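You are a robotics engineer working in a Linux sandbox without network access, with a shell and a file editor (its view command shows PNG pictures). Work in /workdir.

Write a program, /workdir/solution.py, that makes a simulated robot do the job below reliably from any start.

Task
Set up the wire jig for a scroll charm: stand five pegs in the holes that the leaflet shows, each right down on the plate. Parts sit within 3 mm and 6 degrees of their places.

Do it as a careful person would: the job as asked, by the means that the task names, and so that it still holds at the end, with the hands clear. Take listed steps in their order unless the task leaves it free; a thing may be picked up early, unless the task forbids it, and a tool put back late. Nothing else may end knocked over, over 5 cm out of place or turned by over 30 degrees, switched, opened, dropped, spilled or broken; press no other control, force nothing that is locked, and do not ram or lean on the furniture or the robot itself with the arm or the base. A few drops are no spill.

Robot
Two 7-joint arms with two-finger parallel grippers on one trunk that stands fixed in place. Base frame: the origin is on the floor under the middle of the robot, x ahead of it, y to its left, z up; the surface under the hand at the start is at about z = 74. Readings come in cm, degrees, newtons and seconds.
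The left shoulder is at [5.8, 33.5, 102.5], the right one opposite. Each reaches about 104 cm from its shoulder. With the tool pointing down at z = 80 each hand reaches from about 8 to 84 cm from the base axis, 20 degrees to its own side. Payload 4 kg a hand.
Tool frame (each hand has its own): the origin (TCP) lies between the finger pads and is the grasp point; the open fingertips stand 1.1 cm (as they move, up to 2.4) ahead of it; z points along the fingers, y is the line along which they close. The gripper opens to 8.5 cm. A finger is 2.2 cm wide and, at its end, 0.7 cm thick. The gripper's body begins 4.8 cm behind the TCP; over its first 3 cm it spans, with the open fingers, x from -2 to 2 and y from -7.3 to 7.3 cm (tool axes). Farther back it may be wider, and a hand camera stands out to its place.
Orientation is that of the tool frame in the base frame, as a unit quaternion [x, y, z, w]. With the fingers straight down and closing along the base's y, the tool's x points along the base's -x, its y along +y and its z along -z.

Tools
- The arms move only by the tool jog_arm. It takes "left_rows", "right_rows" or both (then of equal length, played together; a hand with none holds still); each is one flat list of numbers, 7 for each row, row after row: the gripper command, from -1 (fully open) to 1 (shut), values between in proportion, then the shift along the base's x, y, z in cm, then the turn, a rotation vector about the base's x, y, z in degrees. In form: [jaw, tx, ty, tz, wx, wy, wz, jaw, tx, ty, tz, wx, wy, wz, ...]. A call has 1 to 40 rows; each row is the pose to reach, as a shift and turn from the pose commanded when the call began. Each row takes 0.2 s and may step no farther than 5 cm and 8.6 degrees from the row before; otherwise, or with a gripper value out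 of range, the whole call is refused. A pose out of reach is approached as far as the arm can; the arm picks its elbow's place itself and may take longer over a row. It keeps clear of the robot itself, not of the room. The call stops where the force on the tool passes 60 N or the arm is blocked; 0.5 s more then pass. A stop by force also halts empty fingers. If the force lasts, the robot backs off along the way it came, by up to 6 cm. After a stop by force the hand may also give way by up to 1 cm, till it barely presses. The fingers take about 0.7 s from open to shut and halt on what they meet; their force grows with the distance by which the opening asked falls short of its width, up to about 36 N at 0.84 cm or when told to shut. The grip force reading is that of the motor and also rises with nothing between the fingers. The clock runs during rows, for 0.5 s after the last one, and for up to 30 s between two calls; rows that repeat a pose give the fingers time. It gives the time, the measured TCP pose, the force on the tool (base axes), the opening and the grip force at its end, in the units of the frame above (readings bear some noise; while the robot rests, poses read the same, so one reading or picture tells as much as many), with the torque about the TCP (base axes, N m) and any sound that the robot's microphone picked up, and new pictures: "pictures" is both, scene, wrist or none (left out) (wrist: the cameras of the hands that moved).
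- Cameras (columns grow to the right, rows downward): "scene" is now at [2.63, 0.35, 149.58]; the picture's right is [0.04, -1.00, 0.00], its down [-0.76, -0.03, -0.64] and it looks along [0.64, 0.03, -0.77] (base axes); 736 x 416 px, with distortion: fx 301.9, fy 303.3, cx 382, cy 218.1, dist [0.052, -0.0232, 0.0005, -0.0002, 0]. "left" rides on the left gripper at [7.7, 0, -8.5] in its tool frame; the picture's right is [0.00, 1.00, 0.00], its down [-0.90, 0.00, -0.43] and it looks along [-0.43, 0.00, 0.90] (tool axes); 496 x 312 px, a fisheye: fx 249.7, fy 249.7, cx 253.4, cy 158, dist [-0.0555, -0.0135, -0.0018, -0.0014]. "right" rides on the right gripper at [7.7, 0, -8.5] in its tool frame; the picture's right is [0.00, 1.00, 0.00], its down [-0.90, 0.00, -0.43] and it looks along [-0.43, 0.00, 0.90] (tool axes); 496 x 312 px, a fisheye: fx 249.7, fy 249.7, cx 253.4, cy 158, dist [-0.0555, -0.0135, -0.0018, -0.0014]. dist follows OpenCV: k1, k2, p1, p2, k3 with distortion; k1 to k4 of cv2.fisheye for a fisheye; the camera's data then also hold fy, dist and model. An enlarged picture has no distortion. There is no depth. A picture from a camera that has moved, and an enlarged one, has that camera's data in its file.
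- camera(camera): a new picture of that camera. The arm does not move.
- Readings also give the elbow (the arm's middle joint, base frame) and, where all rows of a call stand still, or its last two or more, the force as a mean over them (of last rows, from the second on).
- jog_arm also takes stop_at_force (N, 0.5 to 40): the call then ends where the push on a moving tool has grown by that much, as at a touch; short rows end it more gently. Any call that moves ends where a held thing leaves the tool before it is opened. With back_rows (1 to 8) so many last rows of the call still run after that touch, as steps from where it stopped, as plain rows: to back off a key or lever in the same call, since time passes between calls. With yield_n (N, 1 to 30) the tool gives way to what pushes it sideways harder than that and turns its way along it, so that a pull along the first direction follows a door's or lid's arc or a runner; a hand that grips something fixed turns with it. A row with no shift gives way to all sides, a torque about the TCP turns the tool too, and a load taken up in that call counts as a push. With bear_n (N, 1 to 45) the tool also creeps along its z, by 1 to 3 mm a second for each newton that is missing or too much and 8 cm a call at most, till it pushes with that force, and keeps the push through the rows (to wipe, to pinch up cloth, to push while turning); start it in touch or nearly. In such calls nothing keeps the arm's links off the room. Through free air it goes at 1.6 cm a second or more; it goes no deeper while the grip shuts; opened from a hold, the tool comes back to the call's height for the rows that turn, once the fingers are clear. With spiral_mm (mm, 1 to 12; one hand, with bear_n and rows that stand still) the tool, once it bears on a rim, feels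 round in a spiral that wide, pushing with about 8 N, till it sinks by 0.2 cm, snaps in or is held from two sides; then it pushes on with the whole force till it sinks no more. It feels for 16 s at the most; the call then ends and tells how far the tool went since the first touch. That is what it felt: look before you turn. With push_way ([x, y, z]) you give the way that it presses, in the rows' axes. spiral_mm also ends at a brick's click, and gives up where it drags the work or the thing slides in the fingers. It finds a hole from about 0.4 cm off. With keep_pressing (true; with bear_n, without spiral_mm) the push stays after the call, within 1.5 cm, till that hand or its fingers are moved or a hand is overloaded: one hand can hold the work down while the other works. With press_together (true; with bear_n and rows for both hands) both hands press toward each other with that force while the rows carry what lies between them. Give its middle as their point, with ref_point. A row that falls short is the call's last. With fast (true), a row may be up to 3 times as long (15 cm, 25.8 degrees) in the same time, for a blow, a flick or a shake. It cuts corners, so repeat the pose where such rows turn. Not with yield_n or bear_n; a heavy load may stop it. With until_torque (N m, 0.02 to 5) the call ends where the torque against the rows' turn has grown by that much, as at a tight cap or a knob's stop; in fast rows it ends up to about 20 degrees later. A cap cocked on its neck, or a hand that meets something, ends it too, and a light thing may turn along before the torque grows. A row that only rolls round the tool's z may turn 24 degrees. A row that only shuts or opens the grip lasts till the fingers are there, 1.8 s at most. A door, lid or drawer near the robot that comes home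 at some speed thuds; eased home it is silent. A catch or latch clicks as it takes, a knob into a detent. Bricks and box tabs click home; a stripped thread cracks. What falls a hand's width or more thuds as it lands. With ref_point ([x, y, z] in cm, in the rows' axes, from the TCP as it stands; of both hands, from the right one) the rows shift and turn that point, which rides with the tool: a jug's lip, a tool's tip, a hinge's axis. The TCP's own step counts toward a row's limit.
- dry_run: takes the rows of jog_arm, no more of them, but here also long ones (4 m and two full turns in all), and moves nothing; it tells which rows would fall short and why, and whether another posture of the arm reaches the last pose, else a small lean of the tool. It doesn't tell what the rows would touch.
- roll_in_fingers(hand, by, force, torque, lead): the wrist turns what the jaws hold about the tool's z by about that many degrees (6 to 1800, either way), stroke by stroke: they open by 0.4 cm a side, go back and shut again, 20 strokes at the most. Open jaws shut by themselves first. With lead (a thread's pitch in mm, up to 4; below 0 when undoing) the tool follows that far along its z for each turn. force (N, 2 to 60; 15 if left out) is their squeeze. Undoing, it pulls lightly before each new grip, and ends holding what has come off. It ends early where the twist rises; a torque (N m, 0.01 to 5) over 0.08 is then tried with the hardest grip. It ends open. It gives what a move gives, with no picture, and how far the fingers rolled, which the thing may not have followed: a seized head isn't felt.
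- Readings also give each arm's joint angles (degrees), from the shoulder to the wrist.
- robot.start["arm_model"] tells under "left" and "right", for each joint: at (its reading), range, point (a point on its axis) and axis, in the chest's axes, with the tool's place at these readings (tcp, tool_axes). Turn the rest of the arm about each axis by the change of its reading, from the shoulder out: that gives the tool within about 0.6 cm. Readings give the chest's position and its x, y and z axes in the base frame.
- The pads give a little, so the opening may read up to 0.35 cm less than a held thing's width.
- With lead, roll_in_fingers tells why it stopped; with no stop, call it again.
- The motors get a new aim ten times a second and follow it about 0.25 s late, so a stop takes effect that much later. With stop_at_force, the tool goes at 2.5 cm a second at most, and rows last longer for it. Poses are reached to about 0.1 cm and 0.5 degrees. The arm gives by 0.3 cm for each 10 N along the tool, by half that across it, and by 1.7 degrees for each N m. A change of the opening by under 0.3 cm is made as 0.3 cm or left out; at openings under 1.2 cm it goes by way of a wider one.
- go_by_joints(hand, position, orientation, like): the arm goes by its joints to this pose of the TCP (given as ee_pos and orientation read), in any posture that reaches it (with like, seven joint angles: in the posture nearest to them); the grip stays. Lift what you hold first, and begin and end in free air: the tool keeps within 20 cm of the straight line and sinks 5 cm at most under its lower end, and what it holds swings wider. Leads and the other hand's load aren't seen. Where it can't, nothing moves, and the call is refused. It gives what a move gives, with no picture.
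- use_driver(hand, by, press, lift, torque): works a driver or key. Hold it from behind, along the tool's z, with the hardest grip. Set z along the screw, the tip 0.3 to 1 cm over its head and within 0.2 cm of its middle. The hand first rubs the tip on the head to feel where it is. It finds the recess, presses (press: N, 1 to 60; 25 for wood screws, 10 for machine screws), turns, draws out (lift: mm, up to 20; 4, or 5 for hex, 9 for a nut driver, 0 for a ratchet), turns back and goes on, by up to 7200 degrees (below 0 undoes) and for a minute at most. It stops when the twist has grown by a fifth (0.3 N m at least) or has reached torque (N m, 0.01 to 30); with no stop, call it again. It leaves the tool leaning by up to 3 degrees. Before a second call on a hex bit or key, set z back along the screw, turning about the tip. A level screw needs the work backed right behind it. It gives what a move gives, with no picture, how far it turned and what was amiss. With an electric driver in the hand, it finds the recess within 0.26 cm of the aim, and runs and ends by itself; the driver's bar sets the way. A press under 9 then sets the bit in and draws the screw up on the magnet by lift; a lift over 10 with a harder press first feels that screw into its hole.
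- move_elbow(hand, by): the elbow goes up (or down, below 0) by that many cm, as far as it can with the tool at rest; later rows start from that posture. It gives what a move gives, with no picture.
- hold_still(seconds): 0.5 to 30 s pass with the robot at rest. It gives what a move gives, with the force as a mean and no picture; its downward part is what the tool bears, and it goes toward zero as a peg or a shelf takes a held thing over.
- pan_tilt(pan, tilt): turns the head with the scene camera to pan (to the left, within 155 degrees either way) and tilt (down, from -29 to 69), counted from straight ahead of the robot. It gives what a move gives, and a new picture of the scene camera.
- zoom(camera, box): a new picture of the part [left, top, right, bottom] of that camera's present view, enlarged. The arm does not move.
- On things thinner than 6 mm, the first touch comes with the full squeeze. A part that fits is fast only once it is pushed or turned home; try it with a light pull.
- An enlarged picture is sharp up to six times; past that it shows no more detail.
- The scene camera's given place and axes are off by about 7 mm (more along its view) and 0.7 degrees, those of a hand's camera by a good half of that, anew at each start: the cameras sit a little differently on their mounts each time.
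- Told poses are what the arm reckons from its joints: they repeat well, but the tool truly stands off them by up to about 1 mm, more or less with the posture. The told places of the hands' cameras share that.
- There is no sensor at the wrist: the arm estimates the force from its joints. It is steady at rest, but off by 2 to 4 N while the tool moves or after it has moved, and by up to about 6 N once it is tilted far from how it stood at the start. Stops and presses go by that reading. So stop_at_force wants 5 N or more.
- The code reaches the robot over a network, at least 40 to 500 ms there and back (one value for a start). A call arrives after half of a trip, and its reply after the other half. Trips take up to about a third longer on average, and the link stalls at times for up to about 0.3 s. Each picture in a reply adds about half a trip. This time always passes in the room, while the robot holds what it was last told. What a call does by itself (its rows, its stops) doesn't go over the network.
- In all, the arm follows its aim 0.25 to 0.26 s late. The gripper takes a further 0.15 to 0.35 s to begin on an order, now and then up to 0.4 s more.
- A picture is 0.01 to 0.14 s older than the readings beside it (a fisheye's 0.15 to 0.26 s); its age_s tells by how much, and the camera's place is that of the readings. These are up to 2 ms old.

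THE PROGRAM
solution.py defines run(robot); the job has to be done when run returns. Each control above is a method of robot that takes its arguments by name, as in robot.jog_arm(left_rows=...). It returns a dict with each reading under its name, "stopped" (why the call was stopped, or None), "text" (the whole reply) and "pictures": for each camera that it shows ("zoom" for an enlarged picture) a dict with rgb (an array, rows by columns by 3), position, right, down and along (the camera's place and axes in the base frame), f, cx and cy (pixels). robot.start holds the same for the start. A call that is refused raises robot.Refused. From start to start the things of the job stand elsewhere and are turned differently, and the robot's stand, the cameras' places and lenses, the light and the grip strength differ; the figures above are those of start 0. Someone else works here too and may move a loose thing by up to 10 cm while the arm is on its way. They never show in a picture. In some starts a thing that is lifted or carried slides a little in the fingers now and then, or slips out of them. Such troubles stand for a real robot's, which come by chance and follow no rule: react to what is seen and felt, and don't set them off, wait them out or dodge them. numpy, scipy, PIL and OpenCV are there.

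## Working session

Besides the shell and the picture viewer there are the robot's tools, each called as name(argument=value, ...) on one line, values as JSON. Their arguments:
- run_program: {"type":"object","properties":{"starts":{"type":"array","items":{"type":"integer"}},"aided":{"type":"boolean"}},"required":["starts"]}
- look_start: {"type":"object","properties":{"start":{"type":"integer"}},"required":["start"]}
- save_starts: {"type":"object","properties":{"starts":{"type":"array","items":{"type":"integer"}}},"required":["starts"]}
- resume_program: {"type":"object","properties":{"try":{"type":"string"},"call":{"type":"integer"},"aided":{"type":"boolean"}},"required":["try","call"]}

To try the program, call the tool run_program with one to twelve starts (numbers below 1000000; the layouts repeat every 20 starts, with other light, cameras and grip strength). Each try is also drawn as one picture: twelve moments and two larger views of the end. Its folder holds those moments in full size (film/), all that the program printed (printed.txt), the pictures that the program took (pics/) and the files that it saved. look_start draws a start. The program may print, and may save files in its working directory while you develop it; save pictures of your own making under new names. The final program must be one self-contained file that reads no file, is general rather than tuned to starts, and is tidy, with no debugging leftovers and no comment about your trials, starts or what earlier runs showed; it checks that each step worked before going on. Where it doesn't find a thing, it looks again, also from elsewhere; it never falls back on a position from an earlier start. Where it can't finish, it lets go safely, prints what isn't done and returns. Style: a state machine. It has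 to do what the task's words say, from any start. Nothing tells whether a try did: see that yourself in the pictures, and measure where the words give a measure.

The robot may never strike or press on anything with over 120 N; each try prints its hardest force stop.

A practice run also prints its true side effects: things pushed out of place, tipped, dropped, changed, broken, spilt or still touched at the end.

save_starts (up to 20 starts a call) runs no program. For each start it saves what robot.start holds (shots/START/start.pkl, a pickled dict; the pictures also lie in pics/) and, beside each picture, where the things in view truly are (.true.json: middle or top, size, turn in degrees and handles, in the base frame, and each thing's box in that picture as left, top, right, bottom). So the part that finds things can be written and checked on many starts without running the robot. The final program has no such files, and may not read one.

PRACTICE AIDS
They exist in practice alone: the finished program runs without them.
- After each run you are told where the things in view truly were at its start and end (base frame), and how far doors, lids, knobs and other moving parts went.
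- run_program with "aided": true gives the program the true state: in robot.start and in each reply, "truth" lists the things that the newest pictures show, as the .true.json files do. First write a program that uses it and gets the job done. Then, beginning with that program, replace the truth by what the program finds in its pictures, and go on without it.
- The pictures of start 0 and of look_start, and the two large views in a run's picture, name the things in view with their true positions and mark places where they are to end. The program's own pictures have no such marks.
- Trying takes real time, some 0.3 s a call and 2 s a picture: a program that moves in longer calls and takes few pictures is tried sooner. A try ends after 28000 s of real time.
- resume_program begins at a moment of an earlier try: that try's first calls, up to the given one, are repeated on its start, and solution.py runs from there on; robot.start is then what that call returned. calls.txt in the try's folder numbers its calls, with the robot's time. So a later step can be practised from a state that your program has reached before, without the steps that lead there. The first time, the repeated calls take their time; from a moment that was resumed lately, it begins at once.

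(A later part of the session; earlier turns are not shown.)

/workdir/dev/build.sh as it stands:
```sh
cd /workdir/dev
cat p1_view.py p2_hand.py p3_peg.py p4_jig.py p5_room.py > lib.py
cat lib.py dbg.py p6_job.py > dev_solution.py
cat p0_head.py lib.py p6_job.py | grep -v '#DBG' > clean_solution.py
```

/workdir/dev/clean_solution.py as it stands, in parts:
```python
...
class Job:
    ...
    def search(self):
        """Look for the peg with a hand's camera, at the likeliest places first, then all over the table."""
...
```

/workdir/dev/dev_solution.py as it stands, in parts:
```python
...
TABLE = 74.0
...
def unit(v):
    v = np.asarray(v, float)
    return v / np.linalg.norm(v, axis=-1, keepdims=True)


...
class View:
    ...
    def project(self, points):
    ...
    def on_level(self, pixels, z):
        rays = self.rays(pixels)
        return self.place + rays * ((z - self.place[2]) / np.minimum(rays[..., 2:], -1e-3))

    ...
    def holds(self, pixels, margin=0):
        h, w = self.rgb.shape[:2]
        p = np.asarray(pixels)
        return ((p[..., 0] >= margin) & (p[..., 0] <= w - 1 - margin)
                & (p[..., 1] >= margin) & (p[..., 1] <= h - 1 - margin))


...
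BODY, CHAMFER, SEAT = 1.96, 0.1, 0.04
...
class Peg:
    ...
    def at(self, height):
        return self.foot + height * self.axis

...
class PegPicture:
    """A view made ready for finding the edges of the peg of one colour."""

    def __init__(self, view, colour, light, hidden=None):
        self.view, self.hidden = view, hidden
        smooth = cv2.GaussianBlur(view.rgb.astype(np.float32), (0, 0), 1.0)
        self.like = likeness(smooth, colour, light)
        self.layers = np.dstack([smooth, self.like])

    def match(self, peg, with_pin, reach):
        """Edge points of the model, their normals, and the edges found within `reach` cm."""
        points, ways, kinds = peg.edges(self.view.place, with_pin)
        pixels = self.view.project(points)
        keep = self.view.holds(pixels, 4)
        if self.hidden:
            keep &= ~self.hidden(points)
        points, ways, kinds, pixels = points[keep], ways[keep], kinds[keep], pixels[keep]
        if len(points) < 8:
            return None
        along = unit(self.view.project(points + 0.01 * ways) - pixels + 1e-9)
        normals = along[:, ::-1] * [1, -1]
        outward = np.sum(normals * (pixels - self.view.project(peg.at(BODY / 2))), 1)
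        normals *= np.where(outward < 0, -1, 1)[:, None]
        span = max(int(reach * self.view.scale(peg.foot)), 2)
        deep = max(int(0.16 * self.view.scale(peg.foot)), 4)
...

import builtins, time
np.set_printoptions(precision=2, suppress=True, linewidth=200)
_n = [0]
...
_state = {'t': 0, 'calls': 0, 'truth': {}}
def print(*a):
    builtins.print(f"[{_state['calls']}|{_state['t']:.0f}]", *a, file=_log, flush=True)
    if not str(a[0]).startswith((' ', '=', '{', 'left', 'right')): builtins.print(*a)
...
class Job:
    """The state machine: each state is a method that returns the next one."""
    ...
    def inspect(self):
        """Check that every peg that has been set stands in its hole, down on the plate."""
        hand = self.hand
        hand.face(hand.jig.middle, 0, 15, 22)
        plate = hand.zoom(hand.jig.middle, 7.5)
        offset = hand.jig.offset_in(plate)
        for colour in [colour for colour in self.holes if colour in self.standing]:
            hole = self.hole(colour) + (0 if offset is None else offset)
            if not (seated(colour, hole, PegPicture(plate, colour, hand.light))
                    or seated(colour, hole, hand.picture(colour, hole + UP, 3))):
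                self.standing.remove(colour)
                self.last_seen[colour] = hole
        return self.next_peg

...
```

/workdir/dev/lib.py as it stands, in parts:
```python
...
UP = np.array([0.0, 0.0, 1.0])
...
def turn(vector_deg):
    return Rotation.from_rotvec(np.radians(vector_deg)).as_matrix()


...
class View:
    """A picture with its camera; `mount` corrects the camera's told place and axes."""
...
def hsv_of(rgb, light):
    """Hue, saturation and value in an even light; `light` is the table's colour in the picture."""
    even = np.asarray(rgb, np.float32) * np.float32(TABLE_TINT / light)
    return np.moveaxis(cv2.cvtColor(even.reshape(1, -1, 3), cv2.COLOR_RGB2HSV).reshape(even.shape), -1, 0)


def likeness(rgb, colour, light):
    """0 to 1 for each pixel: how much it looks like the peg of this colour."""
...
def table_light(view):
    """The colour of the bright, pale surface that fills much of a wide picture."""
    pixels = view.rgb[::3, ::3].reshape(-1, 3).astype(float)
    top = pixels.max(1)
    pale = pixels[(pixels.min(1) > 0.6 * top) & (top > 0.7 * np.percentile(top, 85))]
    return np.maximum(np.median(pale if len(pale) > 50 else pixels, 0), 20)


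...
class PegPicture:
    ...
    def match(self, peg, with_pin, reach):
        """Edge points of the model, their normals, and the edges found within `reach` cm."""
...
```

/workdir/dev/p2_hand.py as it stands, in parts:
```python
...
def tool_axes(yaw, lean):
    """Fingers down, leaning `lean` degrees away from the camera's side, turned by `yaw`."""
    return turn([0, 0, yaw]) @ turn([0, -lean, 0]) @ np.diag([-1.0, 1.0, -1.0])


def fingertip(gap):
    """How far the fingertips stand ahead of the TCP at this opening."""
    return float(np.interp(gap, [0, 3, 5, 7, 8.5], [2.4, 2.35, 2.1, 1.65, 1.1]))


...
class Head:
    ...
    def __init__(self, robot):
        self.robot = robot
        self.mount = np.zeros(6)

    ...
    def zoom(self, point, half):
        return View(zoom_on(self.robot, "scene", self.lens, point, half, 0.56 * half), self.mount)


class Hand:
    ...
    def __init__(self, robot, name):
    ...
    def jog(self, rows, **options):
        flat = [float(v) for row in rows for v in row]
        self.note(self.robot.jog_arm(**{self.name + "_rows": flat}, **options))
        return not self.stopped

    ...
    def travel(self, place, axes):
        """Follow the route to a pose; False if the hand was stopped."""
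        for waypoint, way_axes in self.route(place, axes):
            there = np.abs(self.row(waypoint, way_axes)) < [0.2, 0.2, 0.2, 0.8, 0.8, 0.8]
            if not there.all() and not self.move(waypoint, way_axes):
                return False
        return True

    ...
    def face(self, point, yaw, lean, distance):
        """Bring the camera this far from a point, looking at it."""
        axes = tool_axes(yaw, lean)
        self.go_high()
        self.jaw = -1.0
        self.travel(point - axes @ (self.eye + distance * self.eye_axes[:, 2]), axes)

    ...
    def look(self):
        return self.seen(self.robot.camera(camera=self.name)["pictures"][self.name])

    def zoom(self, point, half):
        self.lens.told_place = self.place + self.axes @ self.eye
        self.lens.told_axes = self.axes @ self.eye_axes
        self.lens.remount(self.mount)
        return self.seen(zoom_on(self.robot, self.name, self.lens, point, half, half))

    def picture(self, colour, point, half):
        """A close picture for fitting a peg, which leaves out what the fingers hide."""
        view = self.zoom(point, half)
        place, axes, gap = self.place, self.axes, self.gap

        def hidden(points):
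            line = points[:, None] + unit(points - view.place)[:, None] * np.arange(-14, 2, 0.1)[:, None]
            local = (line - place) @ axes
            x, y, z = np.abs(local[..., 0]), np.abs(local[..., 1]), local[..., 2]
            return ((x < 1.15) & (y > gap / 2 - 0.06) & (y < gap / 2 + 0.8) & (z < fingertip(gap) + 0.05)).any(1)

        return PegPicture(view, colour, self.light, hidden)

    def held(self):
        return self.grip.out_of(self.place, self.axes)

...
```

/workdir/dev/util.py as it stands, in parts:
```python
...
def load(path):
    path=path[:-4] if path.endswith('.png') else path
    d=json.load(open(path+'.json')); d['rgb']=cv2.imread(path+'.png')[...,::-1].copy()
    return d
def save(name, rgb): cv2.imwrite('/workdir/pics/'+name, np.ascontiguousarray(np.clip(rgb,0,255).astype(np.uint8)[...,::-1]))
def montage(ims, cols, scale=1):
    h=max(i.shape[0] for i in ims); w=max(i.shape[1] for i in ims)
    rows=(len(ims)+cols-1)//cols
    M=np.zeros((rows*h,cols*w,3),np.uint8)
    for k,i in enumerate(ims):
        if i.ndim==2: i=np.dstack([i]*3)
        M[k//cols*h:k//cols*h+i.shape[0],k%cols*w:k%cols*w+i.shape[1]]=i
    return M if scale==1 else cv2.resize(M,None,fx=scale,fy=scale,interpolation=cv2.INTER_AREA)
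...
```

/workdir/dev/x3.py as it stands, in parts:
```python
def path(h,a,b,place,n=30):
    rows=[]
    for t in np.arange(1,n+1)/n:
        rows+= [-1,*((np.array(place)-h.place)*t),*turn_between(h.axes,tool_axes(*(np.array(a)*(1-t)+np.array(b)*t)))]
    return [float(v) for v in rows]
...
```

```bash
cd /workdir; awk '/== black 2/,/== yellow 1/' runs/015_start11/log.txt | sed 's/  */ /g' | cut -c1-170 | head -12; echo;  awk '/== black 2/,/== yellow 1/' runs/015_start15/log.txt | sed 's/  */ /g' | cut -c1-170 | head -18; echo; awk '/== yellow 1/,0' runs/015_start19/log.txt | grep -v 'offset\|seated' | sed 's/  */ /g' | cut -c1-150 | awk 'NR>6' | head -30
```

```text
[144|193] == black 2
[146|199] blocks [[64.7, -21.8], [70.3, 20.9]] spots [[70.8, 10.2]]
[149|203] #30 seen black [69.04 8.44 74.23] tilt 81 hd -90 s 0.34 f 0.46 | err [-2.16 -2.61 -0.8 ] tilt 49
[149|203] The black peg lies where neither hand can take it.
[149|203] == black 6
[151|209] blocks [[64.7, -21.8], [70.3, 20.9]] spots [[70.8, 10.2]]
[154|214] #31 seen black [69.33 8.39 74.26] tilt 80 hd -90 s 0.27 f 0.38 | err [-1.87 -2.65 -0.77] tilt 49
[155|214] #32 seen black [70.39 -1.68 76.58] tilt 167 hd -108 s 0.09 f 0.20 | err [ -0.84 -12.37 1.04] tilt 49
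[158|217] #33 seen black [68.26 6.73 75.85] tilt 90 hd 90 s 0.31 f 0.51 | err [-2.94 -3.42 0.75] tilt 49
[159|217] grasp left yaw 90 lean -60 direct True endwise False spare 1.6 [0. 0. 0.] [68.26 9.33 77.5 ]
[164|228] #34 near black [68.37 6.75 75.83] tilt 91 hd 89 s 0.06 f 0.59 | err [-2.82 -3.4 0.72] tilt 49
[164|228] BACK OFF

[173|278] == black 2
[175|283] blocks [[66.2, -21.5], [67.2, 28.8]] spots [[68.0, 17.7]]
[180|289] #31 seen black [69.34 18.46 75.13] tilt 92 hd -77 s 0.49 f 0.85 | err [-0.16 -0.28 0.42] tilt 90
[181|289] dry left yaw 283 lean -57 [69.9 15.91 76.88] row 6, 7 (row 6: joint 4, 6 at its end (1 is at the shoulder); short by 4.1 cm and 44.0 degrees; no clear posture r
[182|289] grasp right yaw -77 lean -57 direct True endwise False spare 1.6 [0. 0. 0.] [69.9 15.91 76.88]
[186|303] #32 near black [69.63 18.79 74.74] tilt 90 hd -78 s 0.51 f 0.78 | err [0.12 0.05 0.03] tilt 90
[186|303] BACK OFF
[187|304] == black 3
[189|311] blocks [[66.2, -21.5], [67.2, 28.8]] spots [[68.0, 17.7]]
[192|315] #33 seen black [69.32 17.62 75.11] tilt 94 hd 102 s 0.32 f 0.60 | err [-0.38 -0.24 0.38] tilt 90
[193|315] grasp left yaw -78 lean 30 direct False endwise False spare 1.6 [0. 0. 0.] [68.97 19.25 77.2 ]
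[200|334] #34 near black [69.75 16.7 74.65] tilt 93 hd 101 s 0.29 f 0.63 | err [ 0.07 -1.16 -0.07] tilt 90
[200|334] BACK OFF
[201|336] == black 4
[207|354] blocks [[66.2, -21.5], [67.2, 28.8]] spots [[68.0, 17.7]]
[210|358] #35 seen black [68.78 17.97 76.54] tilt 132 hd -167 s 0.28 f 0.59 | err [-1.15 -0.4 1.54] tilt 90
[211|358] grasp left yaw -167 lean 0 direct False endwise False spare 1.6 [0. 0. 0.] [68.06 17.81 78.33]
[217|372] #36 near black [68.98 17.98 76.47] tilt 132 hd -168 s 0.03 f -0.09 | err [-0.94 -0.39 1.47] tilt 90

[425|744] #67 held yellow [65.57 25.25 80.22] tilt 0 hd 175 s 0.53 f 0.76 | hand [ 0.69 -0.01 3.03] lean 24.9 gap 1.6 | err [-0.03 0.05 -0.03] tilt 0
[426|748] TEST DROP [64.79 -1.72 83.3 ]
[426|748] LOST [65.46 -1.71 80.26]
[426|748] == yellow 2
[428|753] blocks [[59.2, -16.4], [62.0, 20.4]] spots []
[431|763] posture right [-22.6 11.9 -10.6 102.1 2.7 66.2 171.2]
[455|808] The yellow peg is not to be seen.
[455|808] == yellow 6
[457|812] blocks [[59.2, -16.4], [62.0, 20.4]] spots []
[483|864] The yellow peg is not to be seen.
[483|864] == green 1
[485|868] blocks [[59.2, -16.4], [61.9, 20.4]] spots [[59.4, -10.5]]
[488|873] #68 seen green [ 58.6 -10.35 75.89] tilt 1 hd -54 s 0.46 f 0.91 | err [-0. 0.05 0.04] tilt 0
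[489|873] grasp right yaw 0 lean 25 direct True endwise False spare 1.6 [0. 0. 0.] [ 58.03 -10.36 78.83]
[492|876] #69 near green [ 58.63 -10.36 75.93] tilt 0 hd -75 s 0.43 f 0.92 | err [0.03 0.03 0.08] tilt 0
[494|879] #70 between green [ 58.66 -10.38 75.89] tilt 0 hd -72 s 0.46 f 0.77 | hand [0.69 0.01 3.13] lean 25.1 gap 3.59 | err [0.06 0.02 0.04] tilt 0
[498|884] #71 held green [ 58.62 -10.42 80.11] tilt 0 hd -55 s 0.59 f 0.70 | hand [0.71 0.01 3.14] lean 25.1 gap 1.99 | err [ 0.02 -0.03 0.06] tilt 0
[499|887] TEST DROP [71.53 2.25 83.23]
[499|887] LOST [72.2 2.24 80.09]
[499|887] == green 2
[501|893] blocks [[59.2, -16.4], [62.0, 20.4]] spots [[74.4, -0.2]]
[504|899] #72 seen green [72.2 -0.97 77.46] tilt 91 hd 43 s 0.54 f 0.87 | err [-0.07 0.04 0.05] tilt 90
[504|899] The green peg lies where neither hand can take it.
[504|899] == green 6
[506|906] blocks [[59.3, -16.4], [62.0, 20.4]] spots [[74.4, -0.2]]
[509|912] #73 seen green [72.17 -0.99 77.5 ] tilt 88 hd 44 s 0.47 f 0.88 | err [-0.11 0.03 0.12] tilt 90
[509|912] The green peg lies where neither hand can take it.
[510|919] Not done: pegs not standing in the jig: yellow, green
```

```bash
cd /workdir/dev; cat > fits.py <<'E'
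import sys
from util import *
ims=[];run=None
for a in sys.argv[1:]:
    if '_' in a: run=a
    else: ims.append(cv2.imread(f'/workdir/runs/{run}/fit_{int(a):03d}.jpg')[...,::-1])
n=len(ims)
save('m.png',montage(ims,min(n,3 if n<=6 else 4),0.9 if n<=3 else 0.7 if n<=6 else 0.6))
E
python3 fits.py 015_start11 5 8 30 33 015_start15 31 32 33 35
```

```text
(no output)
```

View /workdir/pics/m.png

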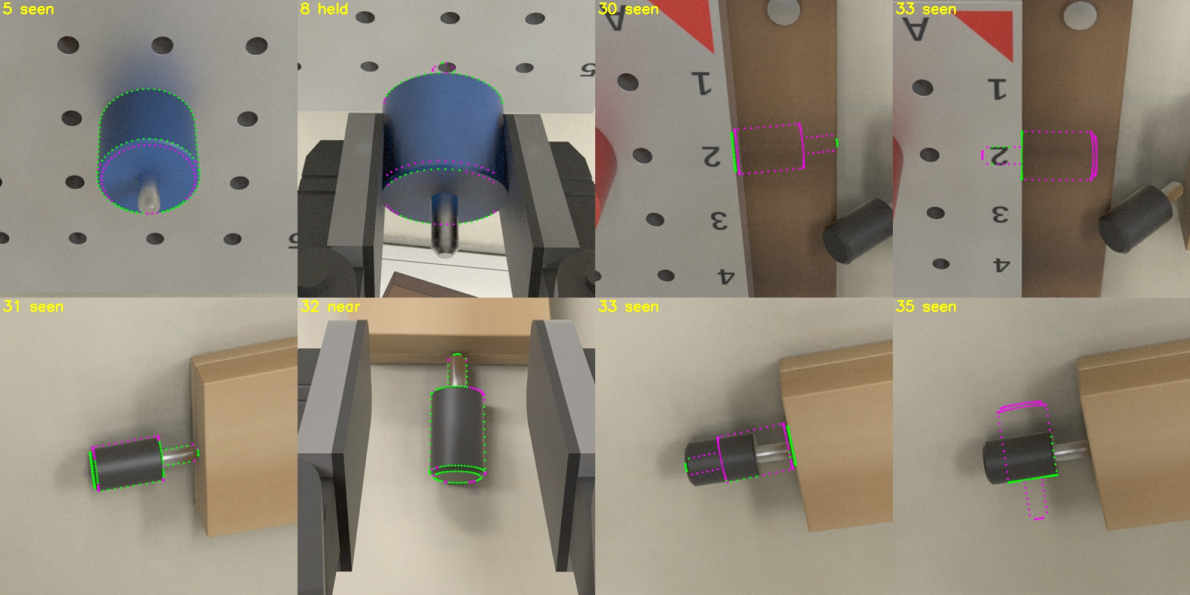

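```bash
cd /workdir/dev; ls ../runs/015_start11/pics | sed -n 60,66p | tr '\n' ' '; cat > mkdata.py <<'E'
import re,sys,pickle,os
from lib import *
from util import *
data=[]
for run in sorted(glob.glob('/workdir/runs/*/log.txt')):
    d=os.path.dirname(run); t=open(run).read()
    mounts={m[1]:np.array(m[2].split(),float) for m in re.finditer(r'\] (left|right) \d \[(.*?)\]',t)}
    if len(mounts)<2: continue
    wides=sorted((int(os.path.basename(f)[:3]),f) for f in glob.glob(d+'/pics/*.png') if re.search(r'\d{3}_(left|right).png',f) and not os.path.basename(f).startswith('000'))
    lights={}
    for n,f in wides:
        h='left' if 'left' in f[-9:] else 'right'
        if h not in lights: lights[h]=table_light(View(load(f)))
    att=0
    for l in t.splitlines():
        m=re.search(r'== \w+ (\d+)',l)
        if m: att=int(m[1])
        m=re.match(r'\[(\d+)\|\d+\]\s+#(\d+) seen (\w+) \[(.*?)\] tilt (\d+) hd (-?\d+).*err \[(.*?)\] tilt (\d+)',l)
        if not m: continue
        n=int(m[1]); f=f'{d}/pics/{n:03d}_zoom.png'
        if not os.path.exists(f): continue
        wf=[w for k,w in wides if k<n][-1]; h='left' if 'left' in wf[-9:] else 'right'
        foot=np.array(m[4].split(),float); ax=turn([0,0,float(m[6])])@turn([0,float(m[5]),0])@UP
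        truth=foot+ax*0.45-np.array(m[7].split(),float)
        data.append(dict(f=f,wide=wf,mount=mounts[h],light=lights[h],colour=m[3],truth=truth,tilt=int(m[8]),att=att,name=os.path.basename(d)+'#'+m[2]))
pickle.dump(data,open('data.pkl','wb')); print(len(data),sum(x['att']>1 for x in data))
E
python3 mkdata.py; cat > t14.py <<'E'
import pickle
from lib import *
from util import *
data=[x for x in pickle.load(open('data.pkl','rb')) if x['colour']=='black' and x['att']>1]
seen=set(); ims=[]
for x in data:
    k=(x['name'].split('#')[0],tuple(np.round(x['truth'])))
    if k in seen: continue
    seen.add(k)
    v=View(load(x['f']),x['mount']); sm=cv2.GaussianBlur(v.rgb.astype(np.float32),(0,0),1.5)
    h,s,val=hsv_of(sm,x['light'])
    ims.append(np.vstack([v.rgb,np.dstack([np.clip(s*400,0,255)]*3),np.dstack([np.clip(val*255,0,255)]*3),np.dstack([likeness(sm,'black',x['light'])*255]*3)]).astype(np.uint8))
print(len(ims)); save('m.png',montage(ims[:10],10,0.28))
E
python3 t14.py
```

```text
066_zoom.png 069_zoom.json 069_zoom.png 073_zoom.json 073_zoom.png 077_zoom.json 077_zoom.png 38 20
7
```

View /workdir/pics/m.png

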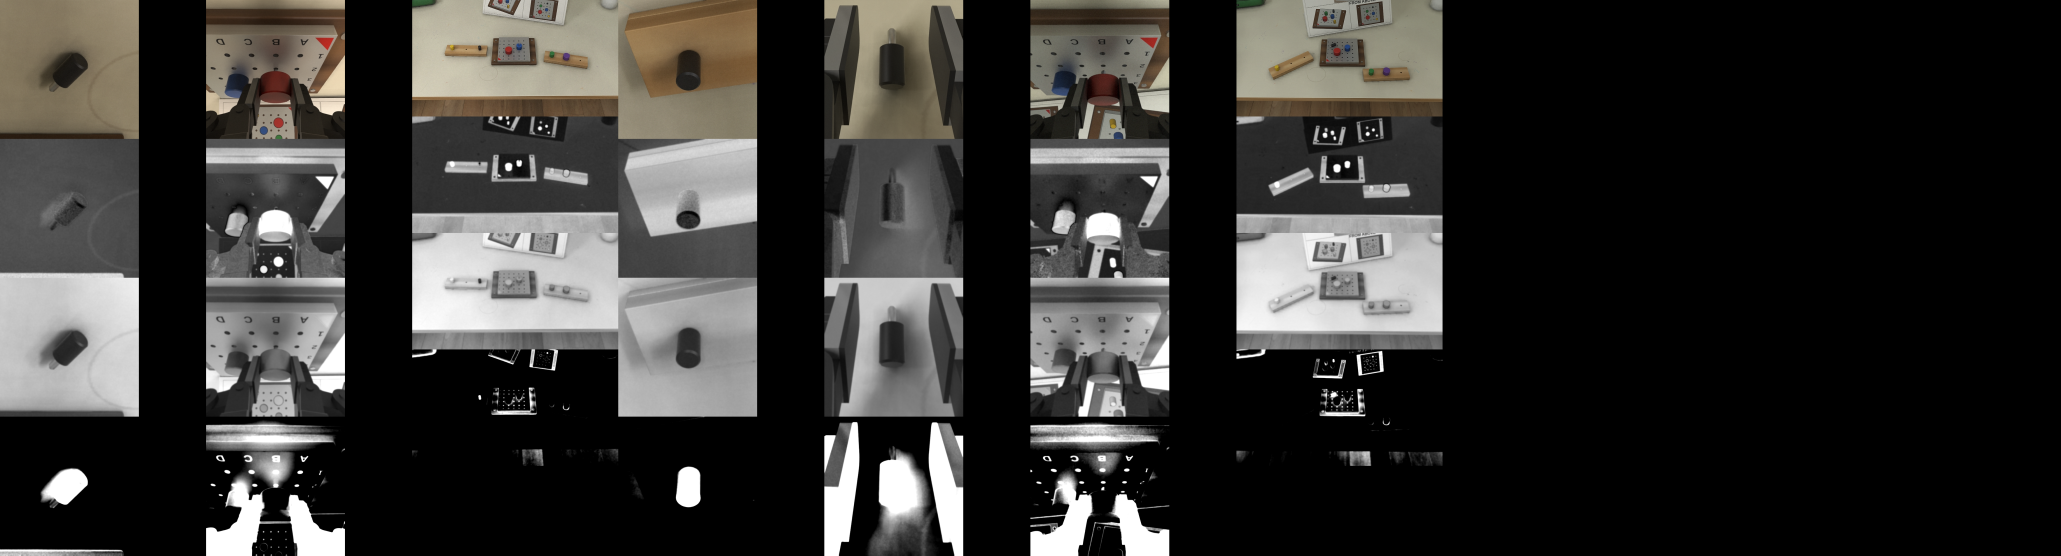

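```bash
cd /workdir/dev; python3 - <<'E'
s=open('mkdata.py').read()
s=s.replace("        n=int(m[1]); f=","        n=int(m[1]); n-=sum('dry_run' in c for c in open(d+'/calls.txt').read().splitlines()[:n]); f=")
open('mkdata.py','w').write(s)
E
python3 mkdata.py; python3 t14.py; sed -i 's/10,0.28/10,0.3/' t14.py
```

```text
27 10
4
```

View /workdir/pics/m.png

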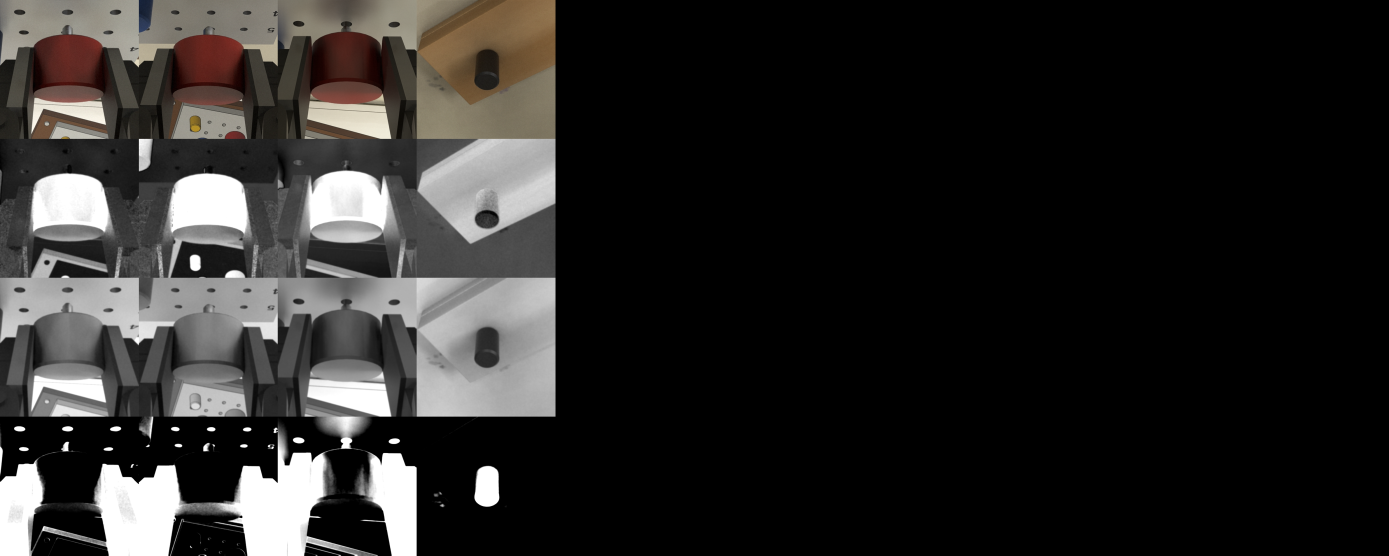

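```bash
cd /workdir/dev; python3 - <<'E'
p='/workdir/dev/p2_hand.py'; s=open(p).read()
old=s[s.index('        view = self.zoom(point, half)\n        place, axes'):s.index('    def held(self)')]
s=s.replace(old,'''        view = self.zoom(point, half)
        return PegPicture(view, colour, self.light, (self.place, self.axes, self.gap))

''')
open(p,'w').write(s)
p='/workdir/dev/p3_peg.py'; s=open(p).read()
s=s.replace('''    def __init__(self, view, colour, light, hidden=None):
        self.view, self.hidden = view, hidden
''','''    def __init__(self, view, colour, light, fingers):
        self.view, self.fingers = view, fingers
        self.light = light  #DBG
''')
s=s.replace('''    def match(self''','''    def hidden(self, points):
        """Whether the line of sight to each point passes through a finger or close by it."""
        place, axes, gap = self.fingers
        line = points[:, None] + unit(points - self.view.place)[:, None] * np.arange(-14, 2, 0.1)[:, None]
        x, y, z = np.moveaxis((line - place) @ axes, -1, 0)
        return ((np.abs(x) < 1.15) & (np.abs(np.abs(y) - gap / 2 - 0.37) < 0.43) & (z < fingertip(gap) + 0.05)).any(1)

    def match(self''')
s=s.replace('''        keep = self.view.holds(pixels, 4)
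        if self.hidden:
            keep &= ~self.hidden(points)
''','''        keep = self.view.holds(pixels, 4) & ~self.hidden(points)
''')
open(p,'w').write(s)
p='/workdir/dev/p6_job.py'; s=open(p).read()
s=s.replace("PegPicture(plate, colour, hand.light)","PegPicture(plate, colour, hand.light, (hand.place, hand.axes, hand.gap))")
open(p,'w').write(s)
p='/workdir/dev/dbg.py'; s=open(p).read()
s=s.replace("import builtins, time","import builtins, time, pickle")
s+='''    if tag != 'held' or _state.get('last') != 'held' or peg.score < 0.45: dump(tag, peg.colour, pic, guess=peg.at(BODY / 2), fit=(peg.foot, peg.axis))
    _state['last'] = tag
def dump(tag, colour, pic, **more):
    d = dict(tag=tag, colour=colour, view=pic.view.__dict__, light=pic.light, fingers=pic.fingers, truth=_state['truth'].get(colour + ' jig peg'), **more)
    pickle.dump(d, open(f'pic_{_n[0]:03d}.pkl', 'wb'))
'''
open(p,'w').write(s)
E
cat > collect.py <<'E'


_rng = None
_count = {}
def carry(self):
    global _rng
    if _rng is None: _rng = np.random.default_rng(int(abs(self.robot.start['left_ee_pos'][0] * 1e4 + self.hands[0].mount[0] * 1e5)))
    hand, c = self.hand, self.colour
    to = np.array([_rng.uniform(62, 75), _rng.uniform(-4, 15) * hand.side, 0]) - hand.held().foot * [1, 1, 0]
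    hand.travel(hand.place + to, tool_axes(0, 25))
    hand.jog([[hand.jaw, 0, 0, 0, 0, 0, 0]] + [[-0.5, *(_rng.normal(0, 0.5, 2) * k), 0, 0, 0, 0] for k in (1, 2, 2)]); hand.jaw = -0.5
    hand.grip = None
    self.robot.hold_still(seconds=3)
    hand.face(hand.place - 7 * UP, 0, 15, 30); hand.look()
    t = np.array(_state['truth'][c + ' jig peg']['centre'])
    if t[2] > 70 and 50 < t[0] < 80:
        for yaw, lean, dist in ((0, 15, 22), (-25, 15, 22), (30, 5, 20)):
            aim = t + [*_rng.normal(0, 1.5, 2), 0]
            hand.face(aim, yaw * hand.side, lean, dist)
            wide = hand.look()
            t = np.array(_state['truth'][c + ' jig peg']['centre'])
            guess = wide.on_level(wide.project(t + [*_rng.normal(0, 0.5, 2), 0]), TABLE + 2)
            pic = hand.picture(c, guess, 3.8); _n[0] += 1
            dump('extra', c, pic, guess=guess, wide=wide.__dict__)
    _count[c] = _count.get(c, 0) + 1
    self.last_seen[c] = t
    if _count[c] >= (3 if c == 'black' else 1): self.attempts[c] = 99
    return self.next_peg
Job.carry = carry
E
bash build.sh; cat dev_solution.py collect.py > ../solution.py
```

```text
(no output)
```

run_program(starts=[12,13,14,16,17,18], aided=true)

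```text
start 12: the program ran to its end; ended at 252 s after 198 calls; force stops 0; side effects: none; picture: runs/016_start12/film.png
truly, at the start (base frame, cm): red jig peg middle [62.9, -27.8, 76.3], turned -120.0 degrees; blue jig peg middle [68.1, 26.9, 76.3], turned -68.0 degrees; green jig peg middle [69.0, -17.5, 76.3], turned -120.0 degrees; yellow jig peg middle [65.8, 32.4, 76.3], turned -68.0 degrees; black jig peg middle [70.4, 21.3, 76.3], turned -68.0 degrees; purple jig peg middle [66.0, -22.6, 76.3], turned -120.0 degrees; peg block middle [68.1, 26.9, 74.9], turned -68.0 degrees; peg block middle [66.0, -22.6, 74.9], turned -120.0 degrees
truly, at the end (base frame, cm): red jig peg middle [66.6, 3.0, 77.9], turned -149.0 degrees; blue jig peg middle [72.2, 6.4, 77.9], turned -62.0 degrees; green jig peg middle [59.6, -18.3, 75.0], turned -19.0 degrees; yellow jig peg middle [85.9, 1.9, 74.8], turned 171.0 degrees; black jig peg middle [81.9, 15.4, 74.7], turned 99.0 degrees; purple jig peg middle [65.9, -22.7, 76.3], turned -120.0 degrees; peg block middle [68.1, 26.9, 74.9], turned -68.0 degrees; peg block middle [65.9, -22.7, 74.9], turned -120.0 degrees
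The black peg lies where neither hand can take it.
The black peg lies where neither hand can take it.
Not done: pegs not standing in the jig: blue, red, black, yellow, green

start 13: the program ran to its end; ended at 405 s after 252 calls; force stops 0; side effects: none; picture: runs/016_start13/film.png
truly, at the start (base frame, cm): red jig peg middle [61.3, -32.6, 76.3], turned -83.0 degrees; blue jig peg middle [60.7, 23.7, 76.3], turned -80.0 degrees; green jig peg middle [59.9, -20.6, 76.3], turned -83.0 degrees; yellow jig peg middle [59.6, 29.6, 76.3], turned -80.0 degrees; black jig peg middle [61.8, 17.8, 76.3], turned -80.0 degrees; purple jig peg middle [60.6, -26.6, 76.3], turned -83.0 degrees; peg block middle [60.6, -26.6, 74.9], turned -83.0 degrees; peg block middle [60.7, 23.7, 74.9], turned -80.0 degrees
truly, at the end (base frame, cm): red jig peg middle [73.6, 0.9, 77.9], turned -147.0 degrees; blue jig peg middle [73.2, 11.3, 75.5], turned -83.0 degrees; green jig peg middle [65.6, 1.2, 77.9], turned -78.0 degrees; yellow jig peg middle [64.3, -5.9, 77.2], turned 65.0 degrees; black jig peg middle [84.3, -6.4, 74.7], turned -79.0 degrees; purple jig peg middle [60.6, -26.6, 76.3], turned -83.0 degrees; peg block middle [60.6, -26.6, 74.9], turned -83.0 degrees; peg block middle [60.7, 23.7, 74.9], turned -80.0 degrees
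The black peg lies where neither hand can take it.
The black peg lies where neither hand can take it.
Not done: pegs not standing in the jig: blue, red, black, yellow, green

start 14: the program ran to its end; ended at 527 s after 286 calls; force stops 0; side effects: jig peg blue on the floor; picture: runs/016_start14/film.png
truly, at the start (base frame, cm): red jig peg middle [62.8, -31.0, 76.3], turned -111.0 degrees; blue jig peg middle [58.8, 22.7, 76.3], turned -122.0 degrees; green jig peg middle [67.1, -19.8, 76.3], turned -111.0 degrees; yellow jig peg middle [62.0, 27.8, 76.3], turned -122.0 degrees; black jig peg middle [55.6, 17.6, 76.3], turned -122.0 degrees; peg block middle [58.8, 22.7, 74.9], turned -122.0 degrees; purple jig peg middle [65.0, -25.4, 76.3], turned -111.0 degrees; peg block middle [65.0, -25.4, 74.9], turned -111.0 degrees; leaflet middle [90.0, 5.9, 87.3], turned -92.0 degrees
truly, at the end (base frame, cm): red jig peg middle [50.6, -6.8, 75.3], turned -110.0 degrees; blue jig peg middle [58.6, 32.0, 1.2], turned 100.0 degrees; green jig peg middle [74.2, -14.5, 75.0], turned -25.0 degrees; yellow jig peg middle [65.1, -2.3, 77.2], turned -89.0 degrees; black jig peg middle [73.1, 1.6, 77.1], turned 155.0 degrees; peg block middle [58.8, 22.6, 74.9], turned -122.0 degrees; purple jig peg middle [65.0, -25.4, 76.3], turned -111.0 degrees; peg block middle [65.0, -25.4, 74.9], turned -111.0 degrees
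Not done: pegs not standing in the jig: blue, red, black, yellow, green

start 16: the program crashed; ended at 61 s after 45 calls; force stops 0; side effects: jig peg blue is still touched; picture: runs/016_start16/film.png
truly, at the start (base frame, cm): red jig peg middle [68.9, -24.7, 76.3], turned -53.0 degrees; blue jig peg middle [73.2, 23.9, 76.3], turned -97.0 degrees; green jig peg middle [61.8, -15.1, 76.3], turned -53.0 degrees; yellow jig peg middle [73.9, 29.8, 76.3], turned -97.0 degrees; black jig peg middle [72.4, 17.9, 76.3], turned -97.0 degrees; purple jig peg middle [65.3, -19.9, 76.3], turned -53.0 degrees; peg block middle [65.3, -19.9, 74.9], turned -53.0 degrees; peg block middle [73.2, 23.9, 74.9], turned -97.0 degrees
truly, at the end (base frame, cm): red jig peg middle [68.9, -24.7, 76.3], turned -53.0 degrees; blue jig peg middle [73.3, 2.1, 80.9], turned -98.0 degrees; green jig peg middle [61.8, -15.1, 76.3], turned -53.0 degrees; yellow jig peg middle [73.9, 29.8, 76.3], turned -97.0 degrees; black jig peg middle [72.4, 17.9, 76.3], turned -97.0 degrees; leaflet middle [95.1, 2.3, 87.3], turned -84.0 degrees; peg block middle [73.2, 23.8, 74.9], turned -97.0 degrees; purple jig peg middle [65.3, -19.9, 76.3], turned -53.0 degrees; peg block middle [65.3, -19.9, 74.9], turned -53.0 degrees
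Traceback (most recent call last):
  File "solution.py", line 1371, in run
    state = state()
  File "solution.py", line 1382, in carry
    hand.jog([[hand.jaw, 0, 0, 0, 0, 0, 0]] + [[-0.5, *(_rng.normal(0, 0.5, 2) * k), 0, 0, 0, 0] for k in (1, 2, 2)]); hand.jaw = -0.5
    ~~~~~~~~^^^^^^^^^^^^^^^^^^^^^^^^^^^^^^^^^^^^^^^^^^^^^^^^^^^^^^^^^^^^^^^^^^^^^^^^^^^^^^^^^^^^^^^^^^^^^^^^^^^^^^^^^
  File "solution.py", line 275, in jog
    self.note(self.robot.jog_arm(**{self.name + "_rows": flat}, **options))
              ~~~~~~~~~~~~~~~~~~^^^^^^^^^^^^^^^^^^^^^^^^^^^^^^^^^^^^^^^^^^
  File "solution.py", line 977, in call
    return self.see(f(**k))
                    ~^^^^^
Refused: row 4 steps farther than a row can; nothing moved

start 17: the program ran to its end; ended at 345 s after 238 calls; force stops 0; side effects: jig peg black on the floor; picture: runs/016_start17/film.png
truly, at the start (base frame, cm): red jig peg middle [60.2, -28.0, 76.3], turned -110.0 degrees; blue jig peg middle [66.8, 27.2, 76.3], turned -110.0 degrees; green jig peg middle [64.4, -16.7, 76.3], turned -110.0 degrees; yellow jig peg middle [68.9, 32.9, 76.3], turned -110.0 degrees; black jig peg middle [64.8, 21.6, 76.3], turned -110.0 degrees; peg block middle [66.8, 27.2, 74.9], turned -110.0 degrees; purple jig peg middle [62.3, -22.4, 76.3], turned -110.0 degrees; peg block middle [62.3, -22.4, 74.9], turned -110.0 degrees
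truly, at the end (base frame, cm): red jig peg middle [65.9, -3.5, 77.9], turned -112.0 degrees; blue jig peg middle [66.3, 3.3, 77.9], turned -113.0 degrees; green jig peg middle [65.3, -15.0, 76.8], turned -86.0 degrees; yellow jig peg middle [72.0, 24.6, 74.8], turned 179.0 degrees; purple jig peg middle [62.3, -22.4, 76.3], turned -110.0 degrees; peg block middle [62.3, -22.5, 74.9], turned -110.0 degrees; peg block middle [66.8, 27.2, 74.9], turned -110.0 degrees
Not done: pegs not standing in the jig: blue, red, black, yellow, green

start 18: the program ran to its end; ended at 356 s after 261 calls; force stops 0; side effects: none; picture: runs/016_start18/film.png
truly, at the start (base frame, cm): red jig peg middle [72.2, -31.1, 76.3], turned -57.0 degrees; blue jig peg middle [70.6, 26.1, 76.3], turned -70.0 degrees; green jig peg middle [65.7, -21.0, 76.3], turned -57.0 degrees; yellow jig peg middle [68.6, 31.7, 76.3], turned -70.0 degrees; black jig peg middle [72.6, 20.4, 76.3], turned -70.0 degrees; purple jig peg middle [68.9, -26.1, 76.3], turned -57.0 degrees; peg block middle [68.9, -26.1, 74.9], turned -57.0 degrees; peg block middle [70.6, 26.1, 74.9], turned -70.0 degrees
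truly, at the end (base frame, cm): red jig peg middle [61.5, -12.9, 75.5], turned -99.0 degrees; blue jig peg middle [48.7, 25.2, 75.2], turned -53.0 degrees; green jig peg middle [68.4, 0.6, 77.9], turned -66.0 degrees; yellow jig peg middle [70.4, 14.6, 74.8], turned -169.0 degrees; black jig peg middle [73.6, -2.0, 77.1], turned -134.0 degrees; purple jig peg middle [68.9, -26.1, 76.3], turned -57.0 degrees; peg block middle [68.9, -26.1, 74.9], turned -57.0 degrees; peg block middle [70.6, 26.0, 74.9], turned -70.0 degrees
Not done: pegs not standing in the jig: blue, red, black, yellow, green
```

```bash
cd /workdir; for s in 12 13; do grep -B8 -m1 'neither' runs/016_start$s/log.txt | sed 's/  */ /g' | cut -c1-190; grep -c dry runs/016_start$s/log.txt; done; cd dev; cat > ds.py <<'E'
import pickle
from lib import *
from util import *
def mkview(d):
    v=View.__new__(View); v.__dict__.update(d); return v
def dataset(tags,pattern='*'):
    out=[]
    for f in sorted(glob.glob(f'/workdir/runs/{pattern}/pic_*.pkl')):
        d=pickle.load(open(f,'rb'))
        if d['tag'] in tags and d['truth']:
            d['view']=mkview(d['view']); d['name']=f.split('/')[3][:3]+'s'+f.split('/')[3][9:]+'#'+f[-7:-4]; out.append(d)
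    return out
def pic_of(d): return PegPicture(d['view'],d['colour'],d['light'],d['fingers'])
E
cat > t14.py <<'E'
from ds import *
D=[d for d in dataset(('extra',)) if d['colour']=='black']
print(len(D), D[0]['truth'])
ims=[]
for d in D[::2][:12]:
    v=d['view']; sm=cv2.GaussianBlur(v.rgb.astype(np.float32),(0,0),1.5)
    h,s,val=hsv_of(sm,d['light'])
    ims.append(np.vstack([v.rgb,np.dstack([np.clip(s*400,0,255)]*3),np.dstack([np.clip(val*400,0,255)]*3),np.dstack([likeness(sm,'black',d['light'])*255]*3)]).astype(np.uint8))
    p=v.project(np.array(d['truth']['centre'])); x,y=np.round(p).astype(int)
    print(d['name'],'val',np.percentile(val[y-15:y+15,x-15:x+15],[10,50,90]).round(2),'sat',np.percentile(s[y-15:y+15,x-15:x+15],[10,50,90]).round(2))
save('m.png',montage(ims,len(ims),0.26))
E
python3 t14.py
```

```text
[123|154] dry left yaw 22 lean -58 [75.34 16.12 76.34] row 2, 3 (row 2: joint 4 at its end (1 is at the shoulder); short by 5.2 cm and 47.0 degrees; no clear posture reaches the last pose fr
[124|154] dry right yaw 22 lean -58 [75.34 16.12 76.34] : row 2, 3 (row 2: joint 6 at its end (1 is at the shoulder); short by 35.7 cm and 37.0 degrees; no clear posture reaches the last pos
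[125|154] grasp left yaw 22 lean 0 direct False endwise False spare 1.6 [0. 0. 0.] [73.83 15.51 76.53]
[128|159] #23 near black [72.93 15.14 74.56] tilt 90 hd 22 s 0.00 f 0.00 | err [-8.56 -0.09 -0.14] tilt 90
[128|159] BACK OFF
[129|160] == black 3
[131|165] blocks [[66.0, -22.7], [68.1, 26.7]] spots [[81.2, 15.1]]
[134|170] #24 seen black [81.89 15.29 74.14] tilt 86 hd 9 s 0.52 f 0.79 | err [ 0.43 -0.03 -0.52] tilt 90
[134|170] The black peg lies where neither hand can take it.
12
[173|277] dry right yaw 13 lean -0 [85.34 -6.09 76.53] : row 2, 3 (row 2: joint 4 at its end (1 is at the shoulder); short by 7.1 cm and 14.0 degrees; no clear posture reaches the last pose 
[174|277] dry left yaw 13 lean -0 [85.34 -6.09 76.53] row 2, 3 (row 2: joint 4 at its end (1 is at the shoulder); short by 18.9 cm and 3.0 degrees; no clear posture reaches the last pose fro
[175|277] dry right yaw -167 lean -0 [85.34 -6.09 76.53] : row 5, 6 (row 5: joint 4 at its end (1 is at the shoulder); short by 11.7 cm and 0.0 degrees; no clear posture reaches the last pos
[176|277] dry left yaw 193 lean -0 [85.34 -6.09 76.53] row 5, 6 (row 5: joint 4 at its end (1 is at the shoulder); short by 16.6 cm and 0.0 degrees; no clear posture reaches the last pose fr
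[177|277] dry right yaw -257 lean -0 [84.83 -6.2 76.5 ] : row 6, 7 (row 6: joint 4 at its end (1 is at the shoulder); short by 10.9 cm and 0.0 degrees; no clear posture reaches the last pose
[178|277] dry left yaw 103 lean -0 [84.83 -6.2 76.5 ] row 4, 5 (row 4: joint 4 at its end (1 is at the shoulder); short by 16.4 cm and 0.0 degrees; no clear posture reaches the last pose fro
[179|277] dry right yaw -77 lean -0 [84.83 -6.2 76.5 ] : row 4, 5 (row 4: joint 4 at its end (1 is at the shoulder); short by 11.1 cm and 0.0 degrees; no clear posture reaches the last pose 
[180|277] dry left yaw 283 lean -0 [84.83 -6.2 76.5 ] row 6, 7 (row 6: joint 4 at its end (1 is at the shoulder); short by 16.4 cm and 0.0 degrees; no clear posture reaches the last pose fro
[180|277] The black peg lies where neither hand can take it.
36
27 {'name': 'black jig peg', 'centre': [73.2, 15.2, 74.7], 'size': [1.3, 1.3, 3.0], 'yaw': -67.0, 'tilt': 90, 'foot_top_z': [73.8, 75.5]}
016s12#019 val [0.13 0.17 0.26] sat [0.05 0.12 0.19]
016s12#021 val [0.15 0.18 0.21] sat [0.04 0.08 0.11]
016s13#020 val [0.13 0.2  0.28] sat [0.01 0.02 0.08]
016s14#019 val [0.14 0.15 0.16] sat [0.08 0.1  0.11]
016s14#021 val [0.19 0.21 0.22] sat [0.01 0.03 0.05]
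016s14#027 val [0.17 0.22 0.25] sat [0.01 0.03 0.07]
016s14#039 val [0.16 0.2  0.23] sat [0.02 0.03 0.09]
016s14#041 val [0.17 0.21 0.23] sat [0.01 0.03 0.06]
016s17#020 val [0.18 0.2  0.22] sat [0.02 0.05 0.11]
016s18#016 val [0.12 0.15 0.18] sat [0.04 0.08 0.13]
016s18#018 val [0.19 0.26 0.29] sat [0.   0.01 0.04]
016s18#028 val [0.13 0.19 0.2 ] sat [0.05 0.09 0.1 ]
```

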